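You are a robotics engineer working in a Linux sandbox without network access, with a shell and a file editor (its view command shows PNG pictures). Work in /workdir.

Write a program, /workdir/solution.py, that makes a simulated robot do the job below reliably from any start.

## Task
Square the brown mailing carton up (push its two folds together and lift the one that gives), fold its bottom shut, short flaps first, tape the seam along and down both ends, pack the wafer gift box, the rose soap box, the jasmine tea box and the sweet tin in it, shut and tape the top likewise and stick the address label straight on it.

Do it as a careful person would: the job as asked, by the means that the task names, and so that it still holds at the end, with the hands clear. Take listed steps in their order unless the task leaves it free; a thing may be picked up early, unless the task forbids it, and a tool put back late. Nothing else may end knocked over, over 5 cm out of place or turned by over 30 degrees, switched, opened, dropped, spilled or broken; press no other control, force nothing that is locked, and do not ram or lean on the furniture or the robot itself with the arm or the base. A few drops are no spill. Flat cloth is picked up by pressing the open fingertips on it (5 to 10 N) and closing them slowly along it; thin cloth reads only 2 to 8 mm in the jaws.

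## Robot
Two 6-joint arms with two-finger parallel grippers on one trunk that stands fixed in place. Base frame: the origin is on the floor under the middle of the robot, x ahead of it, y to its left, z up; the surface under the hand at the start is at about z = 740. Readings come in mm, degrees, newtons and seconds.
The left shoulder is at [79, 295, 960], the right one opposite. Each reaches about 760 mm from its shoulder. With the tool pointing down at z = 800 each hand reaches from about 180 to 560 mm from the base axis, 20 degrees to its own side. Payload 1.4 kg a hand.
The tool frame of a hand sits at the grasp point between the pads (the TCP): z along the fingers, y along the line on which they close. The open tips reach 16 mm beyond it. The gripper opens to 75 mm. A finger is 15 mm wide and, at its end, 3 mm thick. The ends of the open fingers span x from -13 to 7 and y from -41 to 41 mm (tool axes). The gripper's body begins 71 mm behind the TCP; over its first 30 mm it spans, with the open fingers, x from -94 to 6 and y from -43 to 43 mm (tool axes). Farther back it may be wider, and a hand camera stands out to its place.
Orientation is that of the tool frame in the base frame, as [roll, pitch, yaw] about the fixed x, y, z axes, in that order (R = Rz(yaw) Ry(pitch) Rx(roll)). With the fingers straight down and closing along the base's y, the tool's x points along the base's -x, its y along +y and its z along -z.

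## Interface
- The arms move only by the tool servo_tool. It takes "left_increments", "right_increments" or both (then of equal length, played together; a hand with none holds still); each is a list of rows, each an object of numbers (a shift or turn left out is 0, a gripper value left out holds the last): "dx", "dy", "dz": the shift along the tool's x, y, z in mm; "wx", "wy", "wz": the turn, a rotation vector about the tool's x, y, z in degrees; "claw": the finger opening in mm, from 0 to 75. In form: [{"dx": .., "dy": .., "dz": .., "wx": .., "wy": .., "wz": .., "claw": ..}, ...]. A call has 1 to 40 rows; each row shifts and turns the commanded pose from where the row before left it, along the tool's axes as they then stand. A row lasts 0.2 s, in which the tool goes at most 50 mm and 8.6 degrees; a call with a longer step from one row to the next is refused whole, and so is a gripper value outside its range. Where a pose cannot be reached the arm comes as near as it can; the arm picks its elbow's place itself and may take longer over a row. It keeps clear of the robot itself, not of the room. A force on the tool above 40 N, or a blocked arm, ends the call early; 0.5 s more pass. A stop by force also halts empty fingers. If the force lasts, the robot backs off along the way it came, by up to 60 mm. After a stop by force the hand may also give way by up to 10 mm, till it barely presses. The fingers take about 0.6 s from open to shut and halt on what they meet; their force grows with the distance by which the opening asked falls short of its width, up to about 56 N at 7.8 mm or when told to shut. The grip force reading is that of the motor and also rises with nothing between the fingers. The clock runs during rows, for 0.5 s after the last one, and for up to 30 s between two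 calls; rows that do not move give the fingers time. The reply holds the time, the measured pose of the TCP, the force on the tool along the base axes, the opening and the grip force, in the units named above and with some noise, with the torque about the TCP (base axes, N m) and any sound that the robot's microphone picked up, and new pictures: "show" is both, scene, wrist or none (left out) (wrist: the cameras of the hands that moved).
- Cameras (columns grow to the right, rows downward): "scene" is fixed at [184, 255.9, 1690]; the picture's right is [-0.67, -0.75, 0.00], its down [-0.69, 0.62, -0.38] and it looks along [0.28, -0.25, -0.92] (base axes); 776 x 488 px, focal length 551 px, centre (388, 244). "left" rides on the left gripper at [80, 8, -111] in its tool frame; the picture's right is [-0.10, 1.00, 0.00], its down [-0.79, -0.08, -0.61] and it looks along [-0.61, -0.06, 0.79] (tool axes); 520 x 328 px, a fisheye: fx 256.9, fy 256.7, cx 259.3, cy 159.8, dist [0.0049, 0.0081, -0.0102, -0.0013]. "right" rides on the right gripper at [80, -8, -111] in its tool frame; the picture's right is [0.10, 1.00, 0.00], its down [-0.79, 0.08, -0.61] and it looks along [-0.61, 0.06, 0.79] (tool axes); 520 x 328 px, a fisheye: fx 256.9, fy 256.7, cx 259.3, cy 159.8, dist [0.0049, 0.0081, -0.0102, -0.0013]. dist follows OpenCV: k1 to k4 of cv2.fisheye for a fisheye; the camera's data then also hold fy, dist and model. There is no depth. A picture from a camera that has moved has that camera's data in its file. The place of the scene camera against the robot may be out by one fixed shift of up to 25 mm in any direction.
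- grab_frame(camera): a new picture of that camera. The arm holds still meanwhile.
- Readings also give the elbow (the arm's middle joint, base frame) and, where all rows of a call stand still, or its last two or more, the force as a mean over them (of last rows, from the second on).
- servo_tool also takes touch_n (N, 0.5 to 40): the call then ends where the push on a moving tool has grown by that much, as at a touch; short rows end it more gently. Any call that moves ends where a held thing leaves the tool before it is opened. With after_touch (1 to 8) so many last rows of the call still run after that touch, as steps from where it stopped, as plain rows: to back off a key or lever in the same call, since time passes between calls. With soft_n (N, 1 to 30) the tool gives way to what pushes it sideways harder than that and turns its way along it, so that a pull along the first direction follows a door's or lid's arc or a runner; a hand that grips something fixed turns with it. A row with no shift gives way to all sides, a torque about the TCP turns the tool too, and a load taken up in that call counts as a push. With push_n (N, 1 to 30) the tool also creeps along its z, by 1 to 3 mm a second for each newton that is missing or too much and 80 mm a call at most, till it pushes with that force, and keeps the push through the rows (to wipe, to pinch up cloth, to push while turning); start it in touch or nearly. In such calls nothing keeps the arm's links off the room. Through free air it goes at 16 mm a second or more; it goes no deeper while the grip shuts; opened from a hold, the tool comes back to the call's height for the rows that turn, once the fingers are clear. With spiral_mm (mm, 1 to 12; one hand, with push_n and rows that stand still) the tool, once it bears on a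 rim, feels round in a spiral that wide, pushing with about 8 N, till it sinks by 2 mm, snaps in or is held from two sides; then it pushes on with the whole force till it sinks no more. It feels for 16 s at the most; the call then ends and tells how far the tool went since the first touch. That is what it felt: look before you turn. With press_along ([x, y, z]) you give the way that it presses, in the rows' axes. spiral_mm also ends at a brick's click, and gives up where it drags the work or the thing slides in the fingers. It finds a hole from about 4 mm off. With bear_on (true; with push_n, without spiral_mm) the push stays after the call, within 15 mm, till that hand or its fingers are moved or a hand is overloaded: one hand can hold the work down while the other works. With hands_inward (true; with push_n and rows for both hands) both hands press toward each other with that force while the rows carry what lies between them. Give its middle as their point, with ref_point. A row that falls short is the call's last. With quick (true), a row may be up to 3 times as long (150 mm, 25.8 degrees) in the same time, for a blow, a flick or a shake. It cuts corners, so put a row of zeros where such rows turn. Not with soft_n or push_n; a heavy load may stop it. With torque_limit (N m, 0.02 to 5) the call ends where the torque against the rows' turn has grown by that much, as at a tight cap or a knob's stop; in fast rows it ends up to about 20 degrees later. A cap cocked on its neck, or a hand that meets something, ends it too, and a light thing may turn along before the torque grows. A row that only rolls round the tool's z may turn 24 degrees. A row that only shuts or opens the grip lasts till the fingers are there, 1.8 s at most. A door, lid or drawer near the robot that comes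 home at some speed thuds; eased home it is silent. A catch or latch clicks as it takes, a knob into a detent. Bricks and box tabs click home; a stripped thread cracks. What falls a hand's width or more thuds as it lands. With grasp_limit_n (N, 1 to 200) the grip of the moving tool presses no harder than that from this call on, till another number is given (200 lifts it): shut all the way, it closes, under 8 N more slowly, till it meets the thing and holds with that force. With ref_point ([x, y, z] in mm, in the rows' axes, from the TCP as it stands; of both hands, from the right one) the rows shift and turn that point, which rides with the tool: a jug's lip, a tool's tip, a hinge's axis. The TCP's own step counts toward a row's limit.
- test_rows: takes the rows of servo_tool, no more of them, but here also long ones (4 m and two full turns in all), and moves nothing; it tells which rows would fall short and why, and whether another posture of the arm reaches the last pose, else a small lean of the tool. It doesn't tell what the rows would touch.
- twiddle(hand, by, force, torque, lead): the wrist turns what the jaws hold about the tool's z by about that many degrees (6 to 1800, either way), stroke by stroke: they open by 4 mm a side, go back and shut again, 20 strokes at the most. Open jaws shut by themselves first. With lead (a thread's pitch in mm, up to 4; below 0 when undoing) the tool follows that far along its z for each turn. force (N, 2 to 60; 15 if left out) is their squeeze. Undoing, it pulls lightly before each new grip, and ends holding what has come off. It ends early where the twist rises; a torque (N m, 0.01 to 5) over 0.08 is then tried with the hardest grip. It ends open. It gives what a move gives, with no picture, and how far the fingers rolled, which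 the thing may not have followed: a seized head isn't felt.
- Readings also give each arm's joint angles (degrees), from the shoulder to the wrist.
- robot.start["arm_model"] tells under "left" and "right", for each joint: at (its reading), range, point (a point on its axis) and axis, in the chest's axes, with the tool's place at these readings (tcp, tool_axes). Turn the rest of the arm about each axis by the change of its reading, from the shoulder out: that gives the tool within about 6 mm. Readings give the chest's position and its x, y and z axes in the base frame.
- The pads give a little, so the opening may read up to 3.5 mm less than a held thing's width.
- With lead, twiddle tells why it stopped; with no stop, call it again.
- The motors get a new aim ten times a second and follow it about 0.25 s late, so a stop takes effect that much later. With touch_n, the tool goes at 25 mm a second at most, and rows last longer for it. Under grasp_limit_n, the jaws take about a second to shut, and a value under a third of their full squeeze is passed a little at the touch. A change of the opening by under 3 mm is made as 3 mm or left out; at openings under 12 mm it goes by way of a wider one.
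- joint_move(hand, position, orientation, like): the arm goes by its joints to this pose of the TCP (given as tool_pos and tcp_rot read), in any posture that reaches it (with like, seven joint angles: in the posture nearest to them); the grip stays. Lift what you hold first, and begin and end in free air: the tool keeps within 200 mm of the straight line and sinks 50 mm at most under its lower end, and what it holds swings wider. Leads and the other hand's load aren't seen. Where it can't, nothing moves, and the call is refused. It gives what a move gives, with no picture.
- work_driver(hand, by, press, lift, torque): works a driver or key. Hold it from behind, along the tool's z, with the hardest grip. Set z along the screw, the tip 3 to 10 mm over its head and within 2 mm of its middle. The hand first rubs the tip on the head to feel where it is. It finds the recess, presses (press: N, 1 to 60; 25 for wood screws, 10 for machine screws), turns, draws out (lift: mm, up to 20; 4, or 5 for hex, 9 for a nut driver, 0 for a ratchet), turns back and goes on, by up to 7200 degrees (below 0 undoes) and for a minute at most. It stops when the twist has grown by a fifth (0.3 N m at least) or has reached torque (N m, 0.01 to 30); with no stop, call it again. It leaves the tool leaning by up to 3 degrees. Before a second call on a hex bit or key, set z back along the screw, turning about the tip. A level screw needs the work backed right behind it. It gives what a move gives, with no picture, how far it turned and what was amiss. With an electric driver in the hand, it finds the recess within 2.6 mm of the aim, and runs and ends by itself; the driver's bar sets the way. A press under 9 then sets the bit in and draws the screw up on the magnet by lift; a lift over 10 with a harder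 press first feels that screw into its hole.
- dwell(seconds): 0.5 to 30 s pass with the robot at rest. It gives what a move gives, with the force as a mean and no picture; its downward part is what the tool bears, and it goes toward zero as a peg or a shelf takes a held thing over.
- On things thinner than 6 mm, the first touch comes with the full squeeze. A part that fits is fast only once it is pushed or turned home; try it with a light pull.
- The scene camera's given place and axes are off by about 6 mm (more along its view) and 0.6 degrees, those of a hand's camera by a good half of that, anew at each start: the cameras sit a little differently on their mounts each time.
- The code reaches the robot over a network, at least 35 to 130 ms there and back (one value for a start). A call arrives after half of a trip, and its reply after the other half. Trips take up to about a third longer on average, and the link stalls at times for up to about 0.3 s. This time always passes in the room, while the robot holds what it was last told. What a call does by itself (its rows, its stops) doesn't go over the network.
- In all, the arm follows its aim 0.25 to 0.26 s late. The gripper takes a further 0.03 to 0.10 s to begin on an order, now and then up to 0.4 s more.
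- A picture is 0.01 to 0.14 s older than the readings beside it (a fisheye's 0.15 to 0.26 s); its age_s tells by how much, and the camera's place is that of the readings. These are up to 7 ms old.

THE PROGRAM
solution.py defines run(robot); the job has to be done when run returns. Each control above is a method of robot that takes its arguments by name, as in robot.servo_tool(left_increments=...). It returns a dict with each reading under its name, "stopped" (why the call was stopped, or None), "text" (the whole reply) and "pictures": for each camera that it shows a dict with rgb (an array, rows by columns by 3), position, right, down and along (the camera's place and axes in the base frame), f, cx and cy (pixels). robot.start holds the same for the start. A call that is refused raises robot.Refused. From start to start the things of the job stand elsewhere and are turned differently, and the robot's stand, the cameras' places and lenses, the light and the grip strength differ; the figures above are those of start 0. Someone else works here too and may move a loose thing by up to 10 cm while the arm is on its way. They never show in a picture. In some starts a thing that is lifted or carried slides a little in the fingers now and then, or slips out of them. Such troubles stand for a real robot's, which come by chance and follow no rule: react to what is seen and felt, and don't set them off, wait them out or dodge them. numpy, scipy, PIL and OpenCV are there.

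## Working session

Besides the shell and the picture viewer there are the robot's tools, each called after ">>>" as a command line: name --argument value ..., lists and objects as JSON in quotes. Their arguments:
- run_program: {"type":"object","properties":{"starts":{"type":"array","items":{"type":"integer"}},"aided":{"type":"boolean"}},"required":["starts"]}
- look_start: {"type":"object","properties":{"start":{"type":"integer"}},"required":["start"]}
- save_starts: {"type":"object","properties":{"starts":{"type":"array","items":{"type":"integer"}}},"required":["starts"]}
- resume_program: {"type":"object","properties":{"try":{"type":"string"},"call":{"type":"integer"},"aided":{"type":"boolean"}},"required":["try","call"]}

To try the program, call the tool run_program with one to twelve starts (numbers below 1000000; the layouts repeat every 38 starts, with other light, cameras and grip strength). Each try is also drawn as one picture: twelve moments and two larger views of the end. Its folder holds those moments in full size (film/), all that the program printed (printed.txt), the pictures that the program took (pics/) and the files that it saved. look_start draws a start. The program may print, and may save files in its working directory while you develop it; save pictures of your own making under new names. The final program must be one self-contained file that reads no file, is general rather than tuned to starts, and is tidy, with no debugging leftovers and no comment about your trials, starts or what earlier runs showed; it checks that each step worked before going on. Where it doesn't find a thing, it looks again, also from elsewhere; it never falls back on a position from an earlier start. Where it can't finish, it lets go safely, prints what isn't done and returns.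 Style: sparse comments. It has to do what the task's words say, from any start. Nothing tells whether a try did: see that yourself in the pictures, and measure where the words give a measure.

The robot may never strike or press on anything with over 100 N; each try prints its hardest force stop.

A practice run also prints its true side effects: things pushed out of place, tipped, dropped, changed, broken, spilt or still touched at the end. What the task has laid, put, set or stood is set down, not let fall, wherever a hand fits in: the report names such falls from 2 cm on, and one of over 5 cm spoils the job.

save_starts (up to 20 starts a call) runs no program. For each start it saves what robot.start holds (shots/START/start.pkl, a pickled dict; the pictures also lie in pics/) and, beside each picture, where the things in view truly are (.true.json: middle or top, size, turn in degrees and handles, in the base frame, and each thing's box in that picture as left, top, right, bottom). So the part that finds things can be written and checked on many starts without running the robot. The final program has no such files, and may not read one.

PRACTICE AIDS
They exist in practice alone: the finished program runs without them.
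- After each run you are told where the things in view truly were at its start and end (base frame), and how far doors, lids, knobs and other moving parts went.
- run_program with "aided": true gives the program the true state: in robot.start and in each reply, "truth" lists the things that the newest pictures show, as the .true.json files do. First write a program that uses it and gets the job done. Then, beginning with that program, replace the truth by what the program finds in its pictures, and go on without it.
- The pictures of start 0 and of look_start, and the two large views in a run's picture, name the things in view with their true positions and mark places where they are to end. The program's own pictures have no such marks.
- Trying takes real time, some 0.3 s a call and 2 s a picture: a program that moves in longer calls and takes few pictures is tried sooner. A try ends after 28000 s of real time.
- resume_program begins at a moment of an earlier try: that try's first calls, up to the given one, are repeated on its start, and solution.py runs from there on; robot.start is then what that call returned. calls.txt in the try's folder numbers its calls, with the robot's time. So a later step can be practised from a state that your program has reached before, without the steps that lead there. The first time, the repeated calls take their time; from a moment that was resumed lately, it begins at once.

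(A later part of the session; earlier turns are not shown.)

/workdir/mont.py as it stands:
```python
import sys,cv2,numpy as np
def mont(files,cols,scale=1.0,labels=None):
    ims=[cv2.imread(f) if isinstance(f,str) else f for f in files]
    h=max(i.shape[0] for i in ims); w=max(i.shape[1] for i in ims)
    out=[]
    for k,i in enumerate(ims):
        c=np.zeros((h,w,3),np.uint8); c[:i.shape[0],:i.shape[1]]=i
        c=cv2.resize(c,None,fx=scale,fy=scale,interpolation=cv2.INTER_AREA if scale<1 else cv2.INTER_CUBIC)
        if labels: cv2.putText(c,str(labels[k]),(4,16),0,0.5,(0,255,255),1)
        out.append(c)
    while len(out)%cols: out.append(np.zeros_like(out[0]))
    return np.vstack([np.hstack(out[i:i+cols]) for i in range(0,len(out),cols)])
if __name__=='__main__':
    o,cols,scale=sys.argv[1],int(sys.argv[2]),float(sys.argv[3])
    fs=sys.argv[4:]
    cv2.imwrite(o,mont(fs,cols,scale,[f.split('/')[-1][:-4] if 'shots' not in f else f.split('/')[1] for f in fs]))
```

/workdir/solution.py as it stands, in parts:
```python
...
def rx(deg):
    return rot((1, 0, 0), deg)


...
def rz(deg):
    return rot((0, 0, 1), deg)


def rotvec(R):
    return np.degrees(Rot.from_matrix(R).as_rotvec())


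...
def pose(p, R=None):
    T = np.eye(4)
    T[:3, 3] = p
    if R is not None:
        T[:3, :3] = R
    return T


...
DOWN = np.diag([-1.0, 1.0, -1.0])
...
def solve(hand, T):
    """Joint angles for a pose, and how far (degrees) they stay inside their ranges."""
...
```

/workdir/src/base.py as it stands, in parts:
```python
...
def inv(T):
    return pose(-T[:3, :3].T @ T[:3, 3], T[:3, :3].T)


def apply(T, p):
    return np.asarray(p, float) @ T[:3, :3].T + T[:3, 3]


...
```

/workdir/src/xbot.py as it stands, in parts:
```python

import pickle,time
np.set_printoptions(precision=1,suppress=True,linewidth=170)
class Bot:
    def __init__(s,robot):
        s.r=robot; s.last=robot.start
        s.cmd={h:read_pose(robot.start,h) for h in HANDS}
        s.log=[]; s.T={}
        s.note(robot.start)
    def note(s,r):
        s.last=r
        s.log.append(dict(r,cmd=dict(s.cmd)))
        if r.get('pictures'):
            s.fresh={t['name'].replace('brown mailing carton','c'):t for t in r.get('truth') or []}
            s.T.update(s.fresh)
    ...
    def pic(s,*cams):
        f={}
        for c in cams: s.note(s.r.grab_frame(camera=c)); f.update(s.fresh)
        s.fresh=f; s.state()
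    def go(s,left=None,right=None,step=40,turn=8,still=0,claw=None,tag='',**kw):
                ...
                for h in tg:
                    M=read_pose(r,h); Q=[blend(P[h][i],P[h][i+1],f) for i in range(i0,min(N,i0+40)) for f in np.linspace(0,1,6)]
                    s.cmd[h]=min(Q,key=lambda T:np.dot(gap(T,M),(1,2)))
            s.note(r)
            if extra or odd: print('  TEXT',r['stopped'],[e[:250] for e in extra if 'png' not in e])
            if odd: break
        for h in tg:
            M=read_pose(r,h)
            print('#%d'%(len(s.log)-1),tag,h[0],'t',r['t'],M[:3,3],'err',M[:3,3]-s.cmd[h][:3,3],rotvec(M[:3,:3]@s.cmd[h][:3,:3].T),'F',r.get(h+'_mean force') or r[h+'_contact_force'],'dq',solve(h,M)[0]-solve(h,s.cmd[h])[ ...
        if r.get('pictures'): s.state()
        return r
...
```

>>> run_program --starts '[0]' --aided true

```text
start 0: the program ran to its end; ended at 39 s after 26 calls; force stops 0; side effects: parcel is still touched; picture: runs/004_start0/film.png
truly, at the start (base frame, mm): wafer gift box middle [612.0, 263.0, 757.0], turned 159.0 degrees; brown mailing carton inside top [342.0, 15.0, 818.0], turned -107.0 degrees; rose soap box middle [601.0, -78.0, 755.0], turned -165.0 degrees; jasmine tea box middle [581.0, 135.0, 759.0], turned 31.0 degrees; sweet tin middle [616.0, 22.0, 757.0], turned 54.0 degrees; address label middle [376.0, 350.0, 815.0], turned -86.0 degrees; brown mailing carton back wall middle [340.0, -141.0, 751.0], turned to 178.0 degrees (shut 90.0, open 0.0); brown mailing carton back bottom flap middle [255.0, -115.0, 751.0], turned to 0.0 degrees (shut 90.0, open 0.0); label feeder middle [402.0, 352.0, 777.0], turned -86.0 degrees; brown mailing carton back top flap middle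 [425.0, -167.0, 751.0], turned to 0.0 degrees (shut 90.0, open 0.0); brown mailing carton front bottom flap middle [300.0, 28.0, 742.0], turned to 0.0 degrees (shut 90.0, open 0.0); brown mailing carton left wall middle [394.0, 31.0, 748.0], turned to 2.0 degrees (shut 90.0, open 0.0); brown mailing carton left bottom flap middle [312.0, 56.0, 748.0], turned to 0.0 degrees (shut 90.0, open 0.0); brown mailing carton front top flap middle [470.0, -24.0, 742.0], turned to 0.0 degrees (shut 90.0, open 0.0); brown mailing carton left top flap middle [475.0, 6.0, 748.0], turned to 0.0 degrees (shut 90.0, open 0.0); red tape gun middle [500.0, -383.0, 769.0], turned 11.0 degrees
truly, at the end (base frame, mm): brown mailing carton middle [385.0, -1.0, 746.0], turned -108.0 degrees; wafer gift box middle [612.0, 263.0, 757.0], turned 159.0 degrees; brown mailing carton inside top [341.0, 10.0, 823.0], turned -108.0 degrees; rose soap box middle [601.0, -78.0, 755.0], turned -165.0 degrees; jasmine tea box middle [581.0, 135.0, 759.0], turned 31.0 degrees; sweet tin middle [616.0, 22.0, 757.0], turned 54.0 degrees; address label middle [376.0, 350.0, 815.0], turned -86.0 degrees; brown mailing carton left wall middle [399.0, 42.0, 798.0], turned to 38.1 degrees (shut 90.0, open 0.0); brown mailing carton left bottom flap middle [318.0, 69.0, 798.0], turned to -0.0 degrees (shut 90.0, open 0.0); brown mailing carton left top flap middle [479.0, 15.0, 798.0], turned to -0.0 degrees (shut 90.0, open 0.0); brown mailing carton right wall middle [332.0, -159.0, 786.0], turned to 38.1 degrees (shut 90.0, open 0.0); brown mailing carton back wall middle [346.0, -116.0, 838.0], turned to 141.9 degrees (shut 90.0, open 0.0); brown mailing carton front bottom flap middle [300.0, 27.0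, 746.0], turned to -0.0 degrees (shut 90.0, open 0.0); brown mailing carton front top flap middle [469.0, -29.0, 746.0], turned to 0.3 degrees (shut 90.0, open 0.0); brown mailing carton right top flap middle [412.0, -186.0, 786.0], turned to 0.0 degrees (shut 90.0, open 0.0); brown mailing carton right bottom flap middle [251.0, -132.0, 786.0], turned to 0.0 degrees (shut 90.0, open 0.0)
truly, parts that move: brown mailing carton back wall turns from 90 (shut) to 0 (open) degrees: 178 at the start, 83 to 178 on the way, 141.9 at the end; brown mailing carton back bottom flap turns from 90 (shut) to 0 (open) degrees: 0 at the start, 0 to 0 on the way, -0 at the end; brown mailing carton back top flap turns from 90 (shut) to 0 (open) degrees: 0 at the start, 0 to 0 on the way, -0 at the end; brown mailing carton front bottom flap turns from 90 (shut) to 0 (open) degrees: 0 at the start, 0 to 0 on the way, -0 at the end; brown mailing carton left wall turns from 90 (shut) to 0 (open) degrees: 2 at the start, 2 to 97 on the way, 38.1 at the end; brown mailing carton left bottom flap turns from 90 (shut) to 0 (open) degrees: 0 at the start, 0 to 0 on the way, -0 at the end; brown mailing carton front top flap turns from 90 (shut) to 0 (open) degrees: 0 at the start, 0 to 0.3 on the way, 0.3 at the end; brown mailing carton left top flap turns from 90 (shut) to 0 (open) degrees: 0 at the start, 0 to 0 on the way, -0 at the end
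btf=0 bw=178 fbf=0 ftf=0 lbf=0 ltf=0 lw=2 rbf=0 rw=2 [('c', [389.0, 10.0, 747.0], -107.0, 1)]
#17 a20 l t 20.8 [419.7 114.1 755.4] err [ 7.7 15.5  3.1] [ 3.  -1.1  1.1] F [-0.44, 5.45, 2.81] dq [ 1.4 -1.1 -0.3  1.1 -3.2  0.2] op 0.0
#17 a20 r t 20.8 [ 306.3 -243.   778.4] err [ -5.6 -20.3 -15.2] [-6.2  1.1 -0.3] F [-2.14, -8.68, -1.81] dq [-1.4  0.7  0.3  0.5  6.1 -2.3] op 0.0
    TRUTH btf=0 bw=178 fbf=0 ftf=0 lbf=0 ltf=0 lw=2 rbf=0 rw=2 [('c', [389.0, 10.0, 753.0], -108.0, 2)]
#18 a35 l t 22.6 [419.8 114.3 755.3] err [ 7.8 15.7  3. ] [ 3.  -1.2  1. ] F [0.21, 5.89, 4.1] dq [ 1.4 -1.1 -0.3  1.1 -3.2  0.3] op 0.0
#18 a35 r t 22.6 [ 305.6 -237.   808. ] err [-11.7 -31.6 -20.3] [-9.2  2.6 -1. ] F [-4.0, -12.41, -0.46] dq [-2.3  0.4  0.6  2.6  9.1 -3.3] op 0.0
    TRUTH btf=0 bw=178 fbf=0 ftf=0 lbf=0 ltf=0 lw=2 rbf=0 rw=2 [('c', [388.0, 12.0, 761.0], -108.0, 6)]
#19 a50 l t 24.3 [419.9 114.9 755.2] err [ 7.9 16.3  2.9] [ 3.  -1.2  1. ] F [-0.07, 7.05, 3.49] dq [ 1.5 -1.1 -0.3  1.2 -3.2  0.4] op 0.0
#19 a50 r t 24.3 [ 312.  -213.5  837.9] err [-13.1 -33.4 -19.3] [-10.2   3.6  -2.1] F [-3.9, -12.48, 4.93] dq [-2.  -0.4  0.5  4.8 10.  -2.5] op 0.0
    TRUTH btf=0 bw=144 fbf=0 ftf=0 lbf=0 ltf=0 lw=35 rbf=0 rw=35 [('c', [387.0, 12.0, 745.0], -109.0, 2)]
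#20 a70 l t 26.5 [420.  115.2 755.2] err [ 8.  16.6  2.9] [ 3.  -1.2  1. ] F [-0.51, 5.44, 3.15] dq [ 1.5 -1.1 -0.3  1.2 -3.2  0.5] op 0.0
#20 a70 r t 26.5 [ 335.5 -138.3  897.4] err [-3.  -1.2 14.2] [ 1.9  0.7 -0.2] F [-3.16, -4.76, 8.02] dq [-1.  -1.8 -0.7  2.9 -2.1 -0. ] op 0.0
    TRUTH btf=0 bw=105 fbf=0 lbf=0 ltf=0 lw=74 rbf=0 rtf=0 rw=74 [('c', [388.0, 12.0, 746.0], -109.0, 2)]
#21 a90 l t 28.7 [420.  115.2 755.3] err [ 8.  16.6  3. ] [ 2.9 -1.2  1. ] F [-0.08, 5.34, 3.66] dq [ 1.5 -1.1 -0.3  1.2 -3.1  0.5] op 0.0
#21 a90 r t 28.7 [353.1 -83.6 907.6] err [-0.7  4.5 15.3] [ 3.3 -0.6  0.9] F [-1.78, -2.03, 4.69] dq [-0.4 -1.5 -0.3  0.1 -3.2  0.2] op 0.0
    TRUTH btf=0 bw=83 fbf=0 lbf=0 ltf=0 lw=97 rbf=0 rtf=0 rw=97 [('c', [388.0, 11.0, 746.0], -108.0, 2)]
    TRUTH bbf=0 btf=0 bw=83 fbf=0 lbf=0 ltf=0 lw=97 rbf=0 rtf=0 rw=97 [('c', [388.0, 11.0, 746.0], -108.0, 2)]
#24  r t 33.7 [ 304.3 -246.5  882.4] err [-0.4 -0.9  0.1] [-0.3  0.1  0.1] F [-1.2, 0.88, -0.07] dq [-0.  -0.1 -0.1  0.3  0.3 -0.2] op 0.0
    TRUTH bw=141 fbf=0 ftf=0 lbf=0 ltf=0 lw=38 rbf=0 rtf=0 rw=38 [('c', [385.0, -1.0, 746.0], -108.0, 2)]
    TRUTH bw=141 fbf=0 ftf=0 lbf=0 ltf=0 lw=38 rbf=0 rtf=0 rw=38 [('c', [385.0, -1.0, 746.0], -108.0, 2)]
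```

```bash
cd /workdir; head -34 runs/004_start0/printed.txt | cut -c1-170; ls runs/004_start0/pics/*.png | xargs -n1 basename | tr '\n' ' '
cat > show.py <<'EOF'
import sys,glob,cv2
from mont import mont
# show.py run cols scale idx...   (idx into the sorted picture list; negative ok)
d=sorted(glob.glob(f'runs/{int(sys.argv[1]):03d}_*'))[0]
fs=sorted(glob.glob(d+'/pics/*.png'))
sel=[]
for a in sys.argv[4:]:
    if ':' in a:
        i,j=a.split(':'); sel+=fs[int(i) if i else None:int(j) if j else None]
    elif '_' in a: sel+=[f for f in fs if a in f.split('/')[-1]]
    else: sel.append(fs[int(a)])
ims=[]
for f in sel:
    i=cv2.imread(f)
    if 'scene' in f: i=i[80:408,170:690]
    ims.append(i)
cv2.imwrite('v/a.png',mont(ims,int(sys.argv[2]),float(sys.argv[3]),[f.split('/')[-1][:-4] for f in sel]))
EOF
python3 show.py 4 3 1 -7:-1
```

```text
#1  l t 2.2 [422.4 132.3 814.1] err [0.  0.2 1.8] [-0.  -0.4  0.3] F [-2.77, -0.44, 0.04] dq [ 0.1 -0.7  0.8 -0.7 -0.  -0.3] op 0.0
#1  r t 2.2 [ 295.1 -271.1  813.5] err [-2.2 -1.6  1.2] [-0.4 -0.2  0.2] F [-0.25, 0.15, 0.46] dq [-0.3 -0.7  0.3  0.5  0.3 -0.7] op 0.0
#2  l t 3.4 [421.8 132.3 775.8] err [-0.6  0.2  3.5] [ 0.1 -0.1  0.3] F [-0.92, -0.31, 0.8] dq [ 0.  -0.8  0.7 -0.2 -0.1 -0.4] op 0.0
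#2  r t 3.4 [ 296.9 -271.8  772. ] err [-0.4 -2.3 -0.3] [-0.3 -0.2  0.2] F [-0.23, 0.39, 0.73] dq [-0.4 -0.  -0.1  0.3  0.2 -0.7] op 0.0
    TRUTH bbf=0 btf=0 bw=178 fbf=0 lbf=0 ltf=0 lw=2 rbf=0 rw=2 [('c', [385.0, 2.0, 742.0], -107.0, 0)]
#3 z10 l t 4.6 [421.1 132.2 764.3] err [-1.3  0.1  2. ] [0.2 0.3 0.3] F [-2.33, 0.2, 0.7] dq [-0.  -0.5  0.4  0.1 -0.1 -0.4] op 0.0
#3 z10 r t 4.6 [ 297.1 -271.2  762.7] err [-0.2 -1.7  0.4] [-0.3 -0.3  0.3] F [-0.27, 0.01, 0.72] dq [-0.2 -0.3 -0.   0.3  0.2 -0.7] op 0.0
#4 z5 l t 5.7 [422.9 131.4 760.2] err [ 0.5 -0.7  2.9] [ 0.1 -0.   0.2] F [-2.47, -0.01, 0.94] dq [-0.1 -0.4  0.   0.2 -0.1 -0.4] op 0.0
#4 z5 r t 5.7 [ 296.5 -270.6  758. ] err [-0.8 -1.1  0.7] [-0.3 -0.1  0.3] F [-1.14, 0.11, 0.89] dq [-0.1 -0.3  0.   0.4  0.2 -0.6] op 0.0
#5 z0 l t 6.9 [421.9 131.8 755. ] err [-0.5 -0.3  2.7] [0.2 0.3 0.2] F [-2.16, 0.16, 1.01] dq [-0.1 -0.4  0.   0.4 -0.1 -0.3] op 0.0
#5 z0 r t 6.9 [ 296.4 -270.6  753. ] err [-0.9 -1.1  0.7] [-0.3 -0.1  0.3] F [-0.26, 0.15, 0.85] dq [-0.1 -0.3  0.1  0.4  0.2 -0.6] op 0.0
#6 z-5 l t 8.0 [422.4 132.  754.6] err [ 0.  -0.1  7.3] [0.1 0.4 0.2] F [-4.14, 0.42, 2.95] dq [ 0.  -0.8 -0.3  1.3 -0.  -0.3] op 0.0
#6 z-5 r t 8.0 [ 296.8 -270.2  748.3] err [-0.5 -0.7  1. ] [-0.3 -0.1  0.2] F [-0.72, -0.17, 0.79] dq [-0.1 -0.4  0.1  0.3  0.2 -0.3] op 0.0
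#7 z-10 l t 9.2 [422.8 131.7 754.1] err [ 0.4 -0.4 11.8] [0.  0.4 0.3] F [-3.41, 1.07, 4.43] dq [ 0.  -1.3 -0.3  1.9  0.1 -0.4] op 0.0
#7 z-10 r t 9.2 [ 296.9 -270.3  747.2] err [-0.4 -0.8  4.9] [-0.1 -0.2  0.1] F [-2.26, -2.1, 6.48] dq [-0.2 -1.3  0.2  1.1  0.  -0.4] op 0.0
#8 z-15 l t 10.3 [422.7 131.2 753.6] err [ 0.3 -0.9 16.3] [-0.6  0.6  0.5] F [-2.49, 1.67, 5.76] dq [ 0.1 -1.9 -0.2  2.3  0.7 -0.4] op 0.0
#8 z-15 r t 10.3 [ 296.9 -270.1  746.3] err [-0.4 -0.6  9. ] [ 0.9  0.  -0.5] F [-2.13, -3.67, 8.1] dq [-0.7 -1.7  0.1  2.1 -0.9 -0.3] op 0.0
#9 z0 l t 11.5 [422.1 130.7 754.8] err [-0.3 -1.4  2.5] [-0.5  0.7  0.4] F [3.46, 0.5, 1.45] dq [ 0.1  0.1 -0.4  0.7  0.7 -0.4] op 0.0
#9 z0 r t 11.5 [ 297.5 -267.9  754.2] err [0.2 1.6 1.9] [ 0.9 -0.2  0.1] F [0.78, -0.79, -1.95] dq [-0.1  0.  -0.1  0.4 -0.9 -0.3] op 0.0
#10 d15 l t 13.1 [420.8 120.3 755.3] err [2.9 2.6 3. ] [-0.3  0.1  0.6] F [3.59, 2.21, 1.16] dq [ 0.6 -0.1 -0.5  0.6  0.3 -0. ] op 0.0
#10 d15 r t 13.1 [ 300.6 -254.7  753.1] err [-1.2  0.5  0.8] [ 0.8 -0.   0.2] F [0.81, -1.27, -0.88] dq [-0.3  0.2 -0.1  0.5 -0.8 -0.7] op 0.0
#11 d25 l t 14.6 [419.4 115.5 755.2] err [4.5 7.3 2.9] [ 0.1 -0.1  0.9] F [3.33, 2.99, 1.68] dq [ 1.1 -0.3 -0.4  0.7 -0.1  0.3] op 0.0
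#11 d25 r t 14.6 [ 302.8 -249.   752.2] err [-1.9 -3.4 -0.1] [ 0.1  0.2 -0.2] F [-0.32, -4.12, 1.47] dq [-0.9  0.   0.   0.7 -0.  -0.9] op 0.0
#12 d35 l t 16.2 [419.6 114.2 755.4] err [ 7.6 15.6  3.1] [ 1.2 -0.6  1.1] F [2.56, 6.19, 2.88] dq [ 1.9 -0.5 -0.6  1.5 -1.3  1. ] op 0.0
#12 d35 r t 16.2 [ 304.7 -246.   750.4] err [-3.  -9.9 -1.9] [-1.7  0.7 -0.6] F [-2.11, -8.79, 3.96] dq [-1.5 -0.3 -0.1  1.6  1.7 -1.3] op 0.0
    TRUTH btf=0 bw=178 fbf=0 ftf=0 lbf=0 ltf=0 lw=2 rbf=0 rw=2 [('c', [389.0, 10.0, 745.0], -108.0, 2)]
#13 d45 l t 17.8 [419.2 113.  755.4] err [10.2 23.9  3.1] [ 3.  -1.2  1.4] F [4.59, 8.69, 3.3] dq [ 2.6 -1.1 -0.3  1.9 -3.2  1.4] op 0.0
#13 d45 r t 17.8 [ 305.3 -244.5  750.7] err [ -5.4 -18.   -1.6] [-3.1  1.3 -0.9] F [-4.28, -13.28, 7.76] dq [-2.5 -1.  -0.2  3.5  3.2 -2.5] op 0.0
    TRUTH btf=0 bw=178 fbf=0 ftf=0 lbf=0 ltf=0 lw=2 rbf=0 rw=2 [('c', [389.0, 10.0, 745.0], -108.0, 2)]
    TRUTH btf=0 bw=178 fbf=0 ftf=0 lbf=0 ltf=0 lw=2 rbf=0 rw=2 [('c', [389.0, 10.0, 745.0], -108.0, 2)]
#16 a10 l t 19.2 [419.7 114.1 755.4] err [ 7.7 15.5  3.1] [ 3.  -1.   1.1] F [-1.67, 4.86, 3.07] dq [ 1.4 -1.  -0.4  1.3 -3.2  0.2] op 0.0
#16 a10 r t 19.2 [ 306.8 -245.2  759.1] err [ -3.1 -16.1  -9.2] [-4.   0.6 -0.6] F [-0.77, -6.99, -1.65] dq [-1.6  0.3  0.1  0.6  3.9 -1.8] op 0.0
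    TRUTH btf=0 bw=178 fbf=0 ftf=0 lbf=0 ltf=0 lw=2 rbf=0 rw=2 [('c', [389.0, 10.0, 747.0], -107.0, 1)]
#17 a20 l t 20.8 [419.7 114.1 755.4] err [ 7.7 15.5  3.1] [ 3.  -1.1  1.1] F [-0.44, 5.45, 2.81] dq [ 1.4 -1.1 -0.3  1.1 -3.2  0.2] op 0.0
000_left.png 000_right.png 000_scene.png 002_left.png 002_right.png 002_scene.png 014_scene.png 015_scene.png 016_left.png 017_right.png 018_scene.png 019_scene.png 020_scene.png 021_scene.png 022_scene.png 023_scene.png 024_left.png 025_right.png 026_scene.png 029_scene.png 
```

View /workdir/v/a.png

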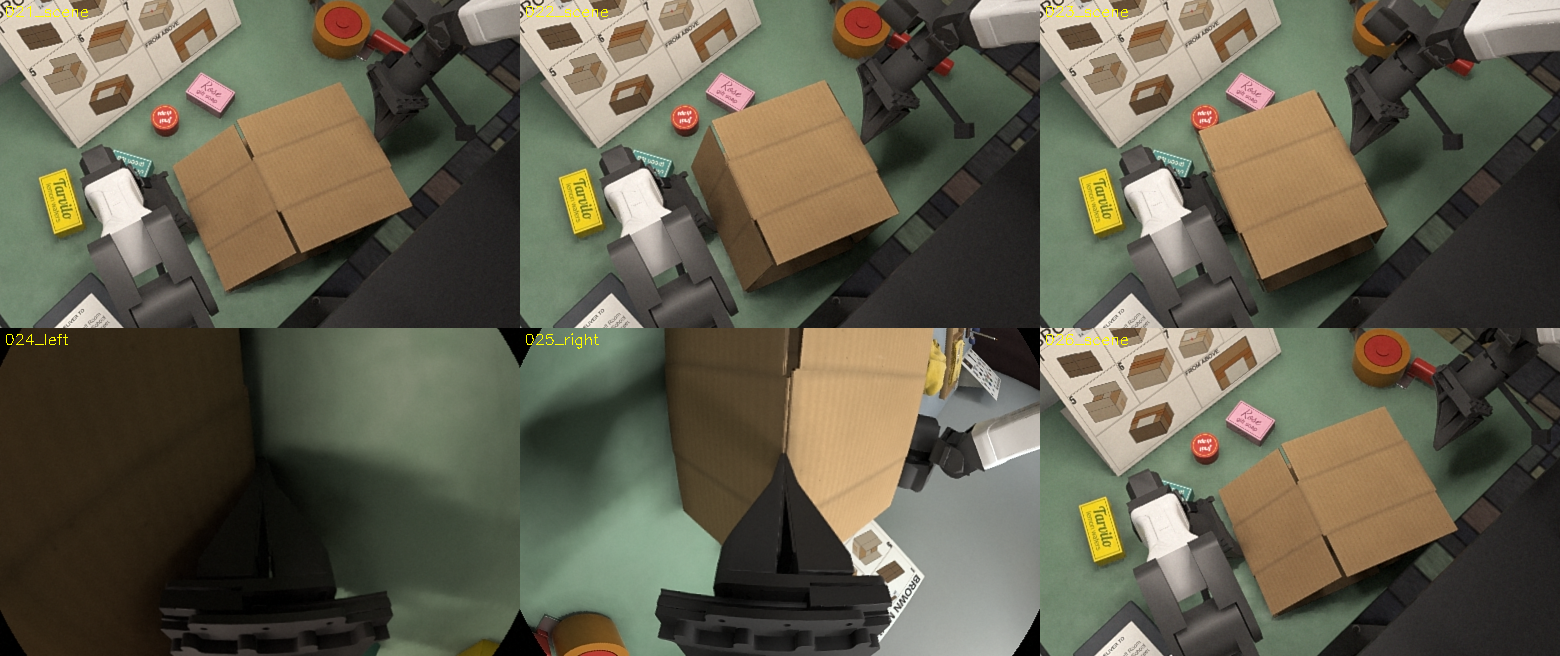

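```bash
cd /workdir
cat > xb.py <<'EOF'
import sys,pickle,glob,re,os,numpy as np
src=''.join(open(f'src/{f}.py').read() for f in ['base','cam','xbot','x'])
if len(sys.argv)>1:
    d=sorted(glob.glob(f'runs/{int(sys.argv[1]):03d}_*'))[0]; n=int(sys.argv[2])
    L=pickle.load(open(d+'/log.pkl','rb'))
    r=L[n]; print('resume at t',r['t'])
    src=src.replace("s.log=[]; s.T={}","s.log=[None]*%d; s.T={}; s.cmd={h:np.array(T) for h,T in %r.items()}"%(n,{h:T.tolist() for h,T in r['cmd'].items()}))
open('solution.py','w').write(src)
EOF
python3 - <<'EOF'
import re
s=open('/workdir/src/xbot.py').read()
s=s.replace("""'err',M[:3,3]-s.cmd[h][:3,3],rotvec(M[:3,:3]@s.cmd[h][:3,:3].T),'F',r.get(h+'_mean force') or r[h+'_contact_force'],'dq',solve(h,M)[0]-solve(h,s.cmd[h])[0],'op',r[h+'_opening'])""","""'err',M[:3,3]-s.cmd[h][:3,3],rotvec(M[:3,:3]@s.cmd[h][:3,:3].T),'F',np.array(r.get(h+'_mean force') or r[h+'_contact_force']),'op',r[h+'_opening'])""")
s=s.replace("import pickle,time","import pickle,time,builtins\n_out=open('out.txt','w')\ndef print(*a): builtins.print(*a,file=_out,flush=True)")
open('/workdir/src/xbot.py','w').write(s)
EOF
cat > src/x.py <<'EOF'
def main(b):
    yaw=-18; C=pose((388,11,740),rz(yaw))   # x away, y left
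    def P(x,y,z,R): return C@pose((x,y,z),R)
    def tip(x,y,z,R): return P(x,y,z,R)@pose((3,0,-16))
    RL=rx(-40)@DOWN; RR=rx(40)@DOWN
    RL2=rx(-65)@DOWN
    # slide to the right together, left hand flatter
    b.go(tip(0,20,5,RL2),tip(0,-155,140,RR),step=10,still=2,show='scene')
    def arc(a,back=0): 
        return tip(0,-170-135*np.cos(np.radians(a))+12-back,135*np.sin(np.radians(a)),RR)
    b.go(right=[arc(a) for a in (100,110,120)],step=10,still=2,show='scene')
    b.go(right=[arc(a) for a in (100,80,60,45)],step=10,still=2,show='scene')
    b.go(right=[arc(a) for a in (60,80,100,120)],step=10,still=2,show='scene')
    b.go(left=[tip(0,120,10,RL2),tip(0,160,150,RL)],step=20,still=2,show='scene')
    b.go(right=[arc(a) for a in (130,140)],step=10,still=2,show='scene')
    b.go(right=[arc(a) for a in (120,100,80,60)],step=10,still=2,show='scene')
    b.note(b.r.dwell(seconds=10)); b.pic('scene')
EOF
python3 xb.py 4 23
```

```text
Traceback (most recent call last):
  File "/workdir/xb.py", line 6, in <module>
    r=L[n]; print('resume at t',r['t'])
                                ~^^^^^
KeyError: 't'
```

>>> resume_program --try "004_start0" --call 23 --aided true

```text
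start 0: the program ran to its end; ended at 68 s after 26 calls; force stops 0; side effects: none; picture: runs/005_start0/film.png
truly, at the start (base frame, mm): wafer gift box middle [612.0, 263.0, 757.0], turned 159.0 degrees; brown mailing carton inside top [342.0, 15.0, 818.0], turned -107.0 degrees; rose soap box middle [601.0, -78.0, 755.0], turned -165.0 degrees; jasmine tea box middle [581.0, 135.0, 759.0], turned 31.0 degrees; sweet tin middle [616.0, 22.0, 757.0], turned 54.0 degrees; address label middle [376.0, 350.0, 815.0], turned -86.0 degrees; brown mailing carton back wall middle [340.0, -141.0, 751.0], turned to 178.0 degrees (shut 90.0, open 0.0); brown mailing carton back bottom flap middle [255.0, -115.0, 751.0], turned to 0.0 degrees (shut 90.0, open 0.0); label feeder middle [402.0, 352.0, 777.0], turned -86.0 degrees; brown mailing carton back top flap middle [425.0, -167.0, 751.0], turned to 0.0 degrees (shut 90.0, open 0.0); brown mailing carton front bottom flap middle [300.0, 28.0, 742.0], turned to 0.0 degrees (shut 90.0, open 0.0); brown mailing carton left wall middle [394.0, 31.0, 748.0], turned to 2.0 degrees (shut 90.0, open 0.0); brown mailing carton left bottom flap middle [312.0, 56.0, 748.0], turned to 0.0 degrees (shut 90.0, open 0.0); brown mailing carton front top flap middle [470.0, -24.0, 742.0], turned to 0.0 degrees (shut 90.0, open 0.0); brown mailing carton left top flap middle [475.0, 6.0, 748.0], turned to 0.0 degrees (shut 90.0, open 0.0); red tape gun middle [500.0, -383.0, 769.0], turned 11.0 degrees
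truly, at the end (base frame, mm): brown mailing carton middle [373.0, -23.0, 742.0], turned -109.0 degrees; wafer gift box middle [612.0, 263.0, 757.0], turned 159.0 degrees; brown mailing carton inside top [331.0, -8.0, 818.0], turned -109.0 degrees; rose soap box middle [601.0, -78.0, 755.0], turned -165.0 degrees; jasmine tea box middle [581.0, 135.0, 759.0], turned 31.0 degrees; sweet tin middle [616.0, 22.0, 757.0], turned 54.0 degrees; address label middle [376.0, 350.0, 815.0], turned -86.0 degrees; brown mailing carton left wall middle [389.0, 24.0, 795.0], turned to 41.3 degrees (shut 90.0, open 0.0); brown mailing carton right wall middle [319.0, -176.0, 792.0], turned to 41.3 degrees (shut 90.0, open 0.0); brown mailing carton left bottom flap middle [309.0, 53.0, 795.0], turned to 0.0 degrees (shut 90.0, open 0.0); brown mailing carton left top flap middle [469.0, -4.0, 794.0], turned to 1.5 degrees (shut 90.0, open 0.0); brown mailing carton back wall middle [336.0, -129.0, 845.0], turned to 138.7 degrees (shut 90.0, open 0.0); brown mailing carton front bottom flap middle [289.0, 7.0, 742.0], turned to 0.0 degrees (shut 90.0, open 0.0); brown mailing carton right bottom flap middle [239.0, -148.0, 792.0], turned to 0.0 degrees (shut 90.0, open 0.0); brown mailing carton front top flap middle [457.0, -52.0, 742.0], turned to 0.2 degrees (shut 90.0, open 0.0); brown mailing carton back top flap middle [419.0, -158.0, 845.0], turned to -0.0 degrees (shut 90.0, open 0.0)
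truly, parts that move: brown mailing carton back wall turns from 90 (shut) to 0 (open) degrees: 178 at the start, 83 to 178 on the way, 138.7 at the end; brown mailing carton back bottom flap turns from 90 (shut) to 0 (open) degrees: 0 at the start, 0 to 0 on the way, -0 at the end; brown mailing carton back top flap turns from 90 (shut) to 0 (open) degrees: 0 at the start, 0 to 0 on the way, -0 at the end; brown mailing carton front bottom flap turns from 90 (shut) to 0 (open) degrees: 0 at the start, 0 to 0 on the way, 0 at the end; brown mailing carton left wall turns from 90 (shut) to 0 (open) degrees: 2 at the start, 2 to 97 on the way, 41.3 at the end; brown mailing carton left bottom flap turns from 90 (shut) to 0 (open) degrees: 0 at the start, 0 to 0 on the way, 0 at the end; brown mailing carton front top flap turns from 90 (shut) to 0 (open) degrees: 0 at the start, 0 to 0.3 on the way, 0.2 at the end; brown mailing carton left top flap turns from 90 (shut) to 0 (open) degrees: 0 at the start, 0 to 1.5 on the way, 1.5 at the end
 btf=0 bw=145 fbf=0 lbf=0 ltf=0 lw=35 rbf=0 rtf=0 rw=35 [('c', [373.0, -27.0, 742.0], -108.0, 0)]
#17 a20 l t 49.7 [407.   81.6 755.6] err [ -5.  -17.    3.3] [-2.8  0.4 -0.7] F [-0.49, -0.41, 0.61] dq [-1.6  0.   0.4 -1.5  2.8 -1.1] op 0.0
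#17 a20 r t 49.7 [ 307.3 -233.5  786.9] err [ -4.6 -10.8  -6.7] [-3.1  0.8 -0.8] F [-0.27, -0.62, -1.12] dq [-1.  -0.3  0.7  0.3  3.1 -0.7] op 0.0
    TRUTH bbf=0 btf=0 bw=141 lbf=0 ltf=0 lw=38 rbf=0 rtf=0 rw=38 [('c', [373.0, -27.0, 742.0], -108.0, 0)]
#18 a35 l t 51.5 [407.   81.6 755.6] err [ -5.  -17.    3.3] [-2.8  0.4 -0.7] F [-0.63, 0.39, 0.36] dq [-1.6  0.   0.4 -1.5  2.8 -1.1] op 0.0
#18 a35 r t 51.5 [ 313.  -214.3  819.2] err [-4.3 -8.9 -9.1] [-3.3  0.8 -0.8] F [0.47, -0.82, -1.75] dq [-0.4  0.   0.9 -0.2  3.4 -0.2] op 0.0
    TRUTH bbf=0 btf=0 bw=131 lbf=0 ltf=0 lw=48 rbf=0 rtf=0 rw=48 [('c', [373.0, -27.0, 745.0], -108.0, 2)]
#19 a50 l t 53.2 [407.   81.6 755.5] err [ -5.  -17.    3.2] [-2.8  0.4 -0.7] F [-0.69, 0.61, -0.06] dq [-1.6  0.   0.4 -1.6  2.8 -1.1] op 0.0
#19 a50 r t 53.2 [ 320.1 -188.3  845.5] err [ -5.   -8.2 -11.7] [-3.4  1.1 -0.8] F [0.11, -1.69, -1.94] dq [-0.1  0.3  1.1 -0.1  3.5 -0.2] op 0.0
    TRUTH bbf=0 btf=0 bw=121 lbf=0 ltf=0 lw=58 rbf=0 rtf=0 rw=58 [('c', [372.0, -27.0, 749.0], -109.0, 4)]
#20 a70 l t 55.4 [407.1  82.  755.3] err [ -4.9 -16.6   3. ] [-2.7  0.3 -0.7] F [-0.18, 0.42, 0.5] dq [-1.6  0.   0.4 -1.5  2.7 -1. ] op 0.0
#20 a70 r t 55.4 [ 334.2 -147.   866.8] err [ -4.3  -9.9 -16.4] [-4.1  1.5 -1. ] F [-0.21, -1.92, -1.09] dq [-0.   1.1  0.8  0.5  3.9 -0.4] op 0.0
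    TRUTH btf=0 bw=106 fbf=0 lbf=0 ltf=0 lw=73 rbf=0 rtf=0 rw=73 [('c', [372.0, -27.0, 758.0], -109.0, 8)]
#21 a90 l t 57.6 [408.4  84.9 755.1] err [ -3.6 -13.7   2.8] [-2.7  0.3 -0.4] F [-0.32, 2.02, 0.99] dq [-1.1  0.1  0.4 -1.4  2.7 -0.8] op 0.0
#21 a90 r t 57.6 [ 350.7 -108.2  870.8] err [ -3.1 -20.1 -21.5] [-6.   1.8 -2.1] F [-2.56, -6.23, 1.38] dq [-1.   1.1  0.9  2.1  5.3 -1.2] op 0.0
    TRUTH btf=0 bw=85 fbf=0 lbf=0 ltf=1 lw=94 rbf=0 rtf=0 rw=94 [('c', [372.0, -21.0, 767.0], -110.0, 12)]
    TRUTH bbf=0 btf=0 bw=85 fbf=0 lbf=0 ltf=1 lw=94 rbf=0 rtf=0 rw=94 []
#24  r t 62.7 [ 299.4 -249.9  878.3] err [-5.3 -4.3 -4. ] [-3.5  1.  -0.8] F [-0.01, 0.76, -0.66] dq [ 0.5 -1.6  1.1 -0.2  3.7  1.4] op 0.0
    TRUTH bw=138 fbf=0 ftf=0 lbf=0 ltf=1 lw=41 rbf=0 rtf=0 rw=41 [('c', [373.0, -23.0, 742.0], -109.0, 0)]
    TRUTH bw=138 fbf=0 ftf=0 lbf=0 ltf=1 lw=41 rbf=0 rtf=0 rw=41 [('c', [373.0, -23.0, 742.0], -109.0, 0)]
```

```bash
cd /workdir; d=$(ls -d runs/* | tail -1); echo $d; cat $d/out.txt; head -30 $d/calls.txt | tail -10; python3 show.py 5 4 0.8 _scene
```

```text
runs/005_start0
21 28.7 s servo_tool
22 28.7 s grab_frame
23 28.8 s grab_frame
24 30.9 s servo_tool
25 32.1 s servo_tool
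26 33.2 s servo_tool
27 34.4 s servo_tool
28 35.6 s servo_tool
29 36.7 s servo_tool
30 37.9 s servo_toolcat: runs/005_start0/out.txt: No such file or directory
```

View /workdir/v/a.png

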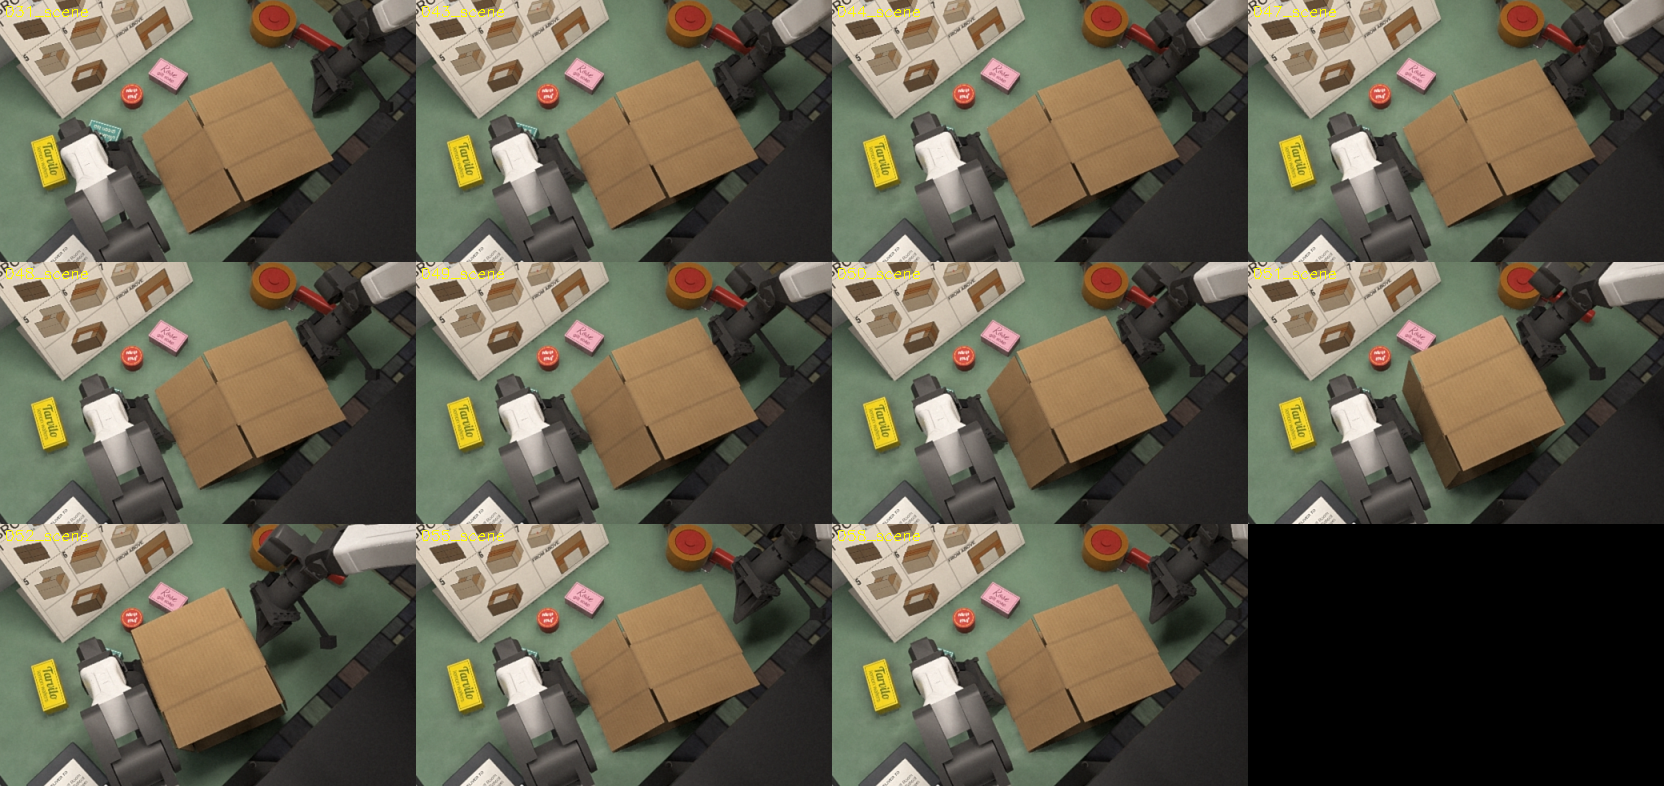

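```bash
cd /workdir
sed -i 's/        s.last=r$/        if "t" in r: s.last=r/' src/xbot.py
cat > src/x.py <<'EOF'
def main(b):
    yaw=-18; C=pose((388,11,740),rz(yaw))   # x away, y left
    def P(x,y,z,R): return C@pose((x,y,z),R)
    def tip(x,y,z,R): return P(x,y,z,R)@pose((3,0,-16))
    RL=rx(-40)@DOWN; RR=rx(40)@DOWN; R2=rx(15)@DOWN
    b.go(right=[tip(0,-105,170,RR)],step=10,still=2,show='scene')
    b.go(right=[tip(0,-160,200,R2)],step=20,still=2)
    b.go(left=[tip(0,140,20,RL),tip(0,250,200,RL)],step=30,still=2,show='scene')
    w=b.T['c left wall']; a0=w['now']; pv=apply(inv(C),w['pivot']); print(pv)
    y0=pv[1]+150*np.cos(np.radians(a0))-150   # contact 150 from the left end of the back wall
    def arc(a,d=22): 
        return tip(0,y0-(150-d)*np.cos(np.radians(a)),5+(150-d)*np.sin(np.radians(a)),R2)
    b.go(right=arc(a0,-10),step=20)
    b.go(right=arc(a0,8),step=20,still=2,show='scene')
    b.go(right=[arc(a) for a in (55,70,85)],step=10,still=2,show='scene')
    b.go(right=[arc(a) for a in (100,120)],step=10,still=2,show='scene')
    b.go(right=[arc(a) for a in (100,80)]+[arc(75,-30)],step=10,still=2,show='scene')
EOF
python3 xb.py 4 21
```

```text
resume at t 28.7
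```

>>> resume_program --try "004_start0" --call 21 --aided true

```text
start 0: the program ran to its end; ended at 48 s after 8 calls; force stops 0; side effects: none; picture: runs/006_start0/film.png
truly, at the start (base frame, mm): wafer gift box middle [612.0, 263.0, 757.0], turned 159.0 degrees; brown mailing carton inside top [342.0, 15.0, 818.0], turned -107.0 degrees; rose soap box middle [601.0, -78.0, 755.0], turned -165.0 degrees; jasmine tea box middle [581.0, 135.0, 759.0], turned 31.0 degrees; sweet tin middle [616.0, 22.0, 757.0], turned 54.0 degrees; address label middle [376.0, 350.0, 815.0], turned -86.0 degrees; brown mailing carton back wall middle [340.0, -141.0, 751.0], turned to 178.0 degrees (shut 90.0, open 0.0); brown mailing carton back bottom flap middle [255.0, -115.0, 751.0], turned to 0.0 degrees (shut 90.0, open 0.0); label feeder middle [402.0, 352.0, 777.0], turned -86.0 degrees; brown mailing carton back top flap middle [425.0, -167.0, 751.0], turned to 0.0 degrees (shut 90.0, open 0.0); brown mailing carton front bottom flap middle [300.0, 28.0, 742.0], turned to 0.0 degrees (shut 90.0, open 0.0); brown mailing carton left wall middle [394.0, 31.0, 748.0], turned to 2.0 degrees (shut 90.0, open 0.0); brown mailing carton left bottom flap middle [312.0, 56.0, 748.0], turned to 0.0 degrees (shut 90.0, open 0.0); brown mailing carton front top flap middle [470.0, -24.0, 742.0], turned to 0.0 degrees (shut 90.0, open 0.0); brown mailing carton left top flap middle [475.0, 6.0, 748.0], turned to 0.0 degrees (shut 90.0, open 0.0); red tape gun middle [500.0, -383.0, 769.0], turned 11.0 degrees
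truly, at the end (base frame, mm): brown mailing carton middle [387.0, 5.0, 742.0], turned -107.0 degrees; wafer gift box middle [612.0, 263.0, 757.0], turned 159.0 degrees; brown mailing carton inside top [344.0, 18.0, 818.0], turned -107.0 degrees; rose soap box middle [601.0, -78.0, 755.0], turned -165.0 degrees; jasmine tea box middle [581.0, 135.0, 759.0], turned 31.0 degrees; sweet tin middle [616.0, 22.0, 757.0], turned 54.0 degrees; address label middle [376.0, 350.0, 815.0], turned -86.0 degrees; brown mailing carton back wall middle [349.0, -115.0, 827.0], turned to 147.0 degrees (shut 90.0, open 0.0); brown mailing carton back bottom flap middle [265.0, -89.0, 827.0], turned to -0.0 degrees (shut 90.0, open 0.0); brown mailing carton back top flap middle [434.0, -142.0, 827.0], turned to 0.0 degrees (shut 90.0, open 0.0); brown mailing carton right bottom flap middle [255.0, -131.0, 783.0], turned to 0.0 degrees (shut 90.0, open 0.0); label feeder middle [402.0, 352.0, 777.0], turned -86.0 degrees; brown mailing carton left wall middle [400.0, 46.0, 786.0], turned to 33.0 degrees (shut 90.0, open 0.0); brown mailing carton left bottom flap middle [319.0, 71.0, 786.0], turned to 0.0 degrees (shut 90.0, open 0.0); brown mailing carton left top flap middle [481.0, 20.0, 786.0], turned to 0.0 degrees (shut 90.0, open 0.0); brown mailing carton front bottom flap middle [302.0, 31.0, 742.0], turned to 0.0 degrees (shut 90.0, open 0.0)
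truly, parts that move: brown mailing carton back wall turns from 90 (shut) to 0 (open) degrees: 178 at the start, 83 to 178 on the way, 147 at the end; brown mailing carton back bottom flap turns from 90 (shut) to 0 (open) degrees: 0 at the start, 0 to 0 on the way, -0 at the end; brown mailing carton back top flap turns from 90 (shut) to 0 (open) degrees: 0 at the start, 0 to 0 on the way, 0 at the end; brown mailing carton front bottom flap turns from 90 (shut) to 0 (open) degrees: 0 at the start, 0 to 0.1 on the way, 0 at the end; brown mailing carton left wall turns from 90 (shut) to 0 (open) degrees: 2 at the start, 2 to 97 on the way, 33 at the end; brown mailing carton left bottom flap turns from 90 (shut) to 0 (open) degrees: 0 at the start, 0 to 0 on the way, 0 at the end; brown mailing carton front top flap turns from 90 (shut) to 0 (open) degrees: 0 at the start, 0 to 1 on the way, 1 at the end; brown mailing carton left top flap turns from 90 (shut) to 0 (open) degrees: 0 at the start, 0 to 0 on the way, 0 at the end
```

```bash
cd /workdir; d=$(ls -d runs/* | tail -1); echo $d; cat $d/out.txt; python3 show.py 6 3 0.8 _scene
```

```text
runs/006_start0
#22  r t 30.4 [344.1 -98.8 918.7] err [-5.4 -1.1 -3.6] [0.1 1.2 0.4] F [-0.5 -0.9 -0.8] op 0.0
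    TRUTH btf=0 bw=92 fbf=0 lbf=0 ltf=0 lw=87 rbf=0 rtf=0 rw=87 [('c', [386.0, 12.0, 751.0], -110.0, 0)]
#23  r t 32.2 [ 334.6 -145.6  955.3] err [ 0.2 -1.4 -0.2] [ 0.5  0.2 -0.2] F [-1.4 -0.7 -0.9] op 0.0
!! unreachable left 11 14 (array([  5.7,  68.7,  13.8, 116.2, 126.1,  29.8]), np.float64(-28.157383768136285))
  TEXT None ['left hand out of reach, approached as far as the arm can: row 9 (row 9: joint 4 at its end (1 is at the shoulder); short by 14.0 mm and 0.0 degrees)']
#24  l t 34.6 [452.1 224.2 897.7] err [-2.4 -1.3  3.9] [-0.2 -0.3  0.1] F [-6.7 -0.8 -1.6] op 0.0
    TRUTH bbf=0 btf=0 bw=142 fbf=0 lbf=0 ltf=0 lw=37 rbf=0 [('c', [385.0, -4.0, 742.0], -107.0, 0)]
[  1.  -29.1  95. ]
#25  r t 36.3 [ 327.5 -168.7  859.5] err [1.4 1.2 1.9] [ 0.1 -0.3 -0.1] F [0.6 0.4 0.4] op 0.0
#26  r t 37.5 [ 329.6 -158.2  845.5] err [-0.9 -1.9 -1.2] [ 0.1  0.5 -0.1] F [-1.5 -1.   0.3] op 0.0
    TRUTH bbf=0 btf=0 bw=147 fbf=0 ftf=1 lbf=0 lw=33 rbf=0 [('c', [387.0, 5.0, 742.0], -107.0, 0)]
#27  r t 41.1 [361.7 -60.3 889. ] err [-0.2 -0.7  1. ] [ 0.1 -0.3  0.1] F [-2.8 -1.6 -0.7] op 0.0
    TRUTH bbf=0 btf=0 bw=147 ftf=1 lbf=0 ltf=0 lw=33 rbf=0 [('c', [387.0, 5.0, 742.0], -107.0, 0)]
#28  r t 43.9 [386.4  11.8 873.1] err [ 1.3 -0.1  1.8] [ 0.3 -0.2  0.1] F [-3.  -2.4 -0.7] op 0.0
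    TRUTH bbf=0 btf=0 bw=147 fbf=0 ftf=1 lbf=0 ltf=0 lw=33 [('c', [387.0, 5.0, 742.0], -107.0, 0)]
#29  r t 48.0 [348.7 -93.1 931. ] err [-2.2  0.2 -3.3] [-0.7  0.2 -0. ] F [-0.3  0.5 -0.8] op 0.0
    TRUTH bbf=0 btf=0 bw=147 fbf=0 lbf=0 ltf=0 lw=33 rbf=0 [('c', [387.0, 5.0, 742.0], -107.0, 0)]
```

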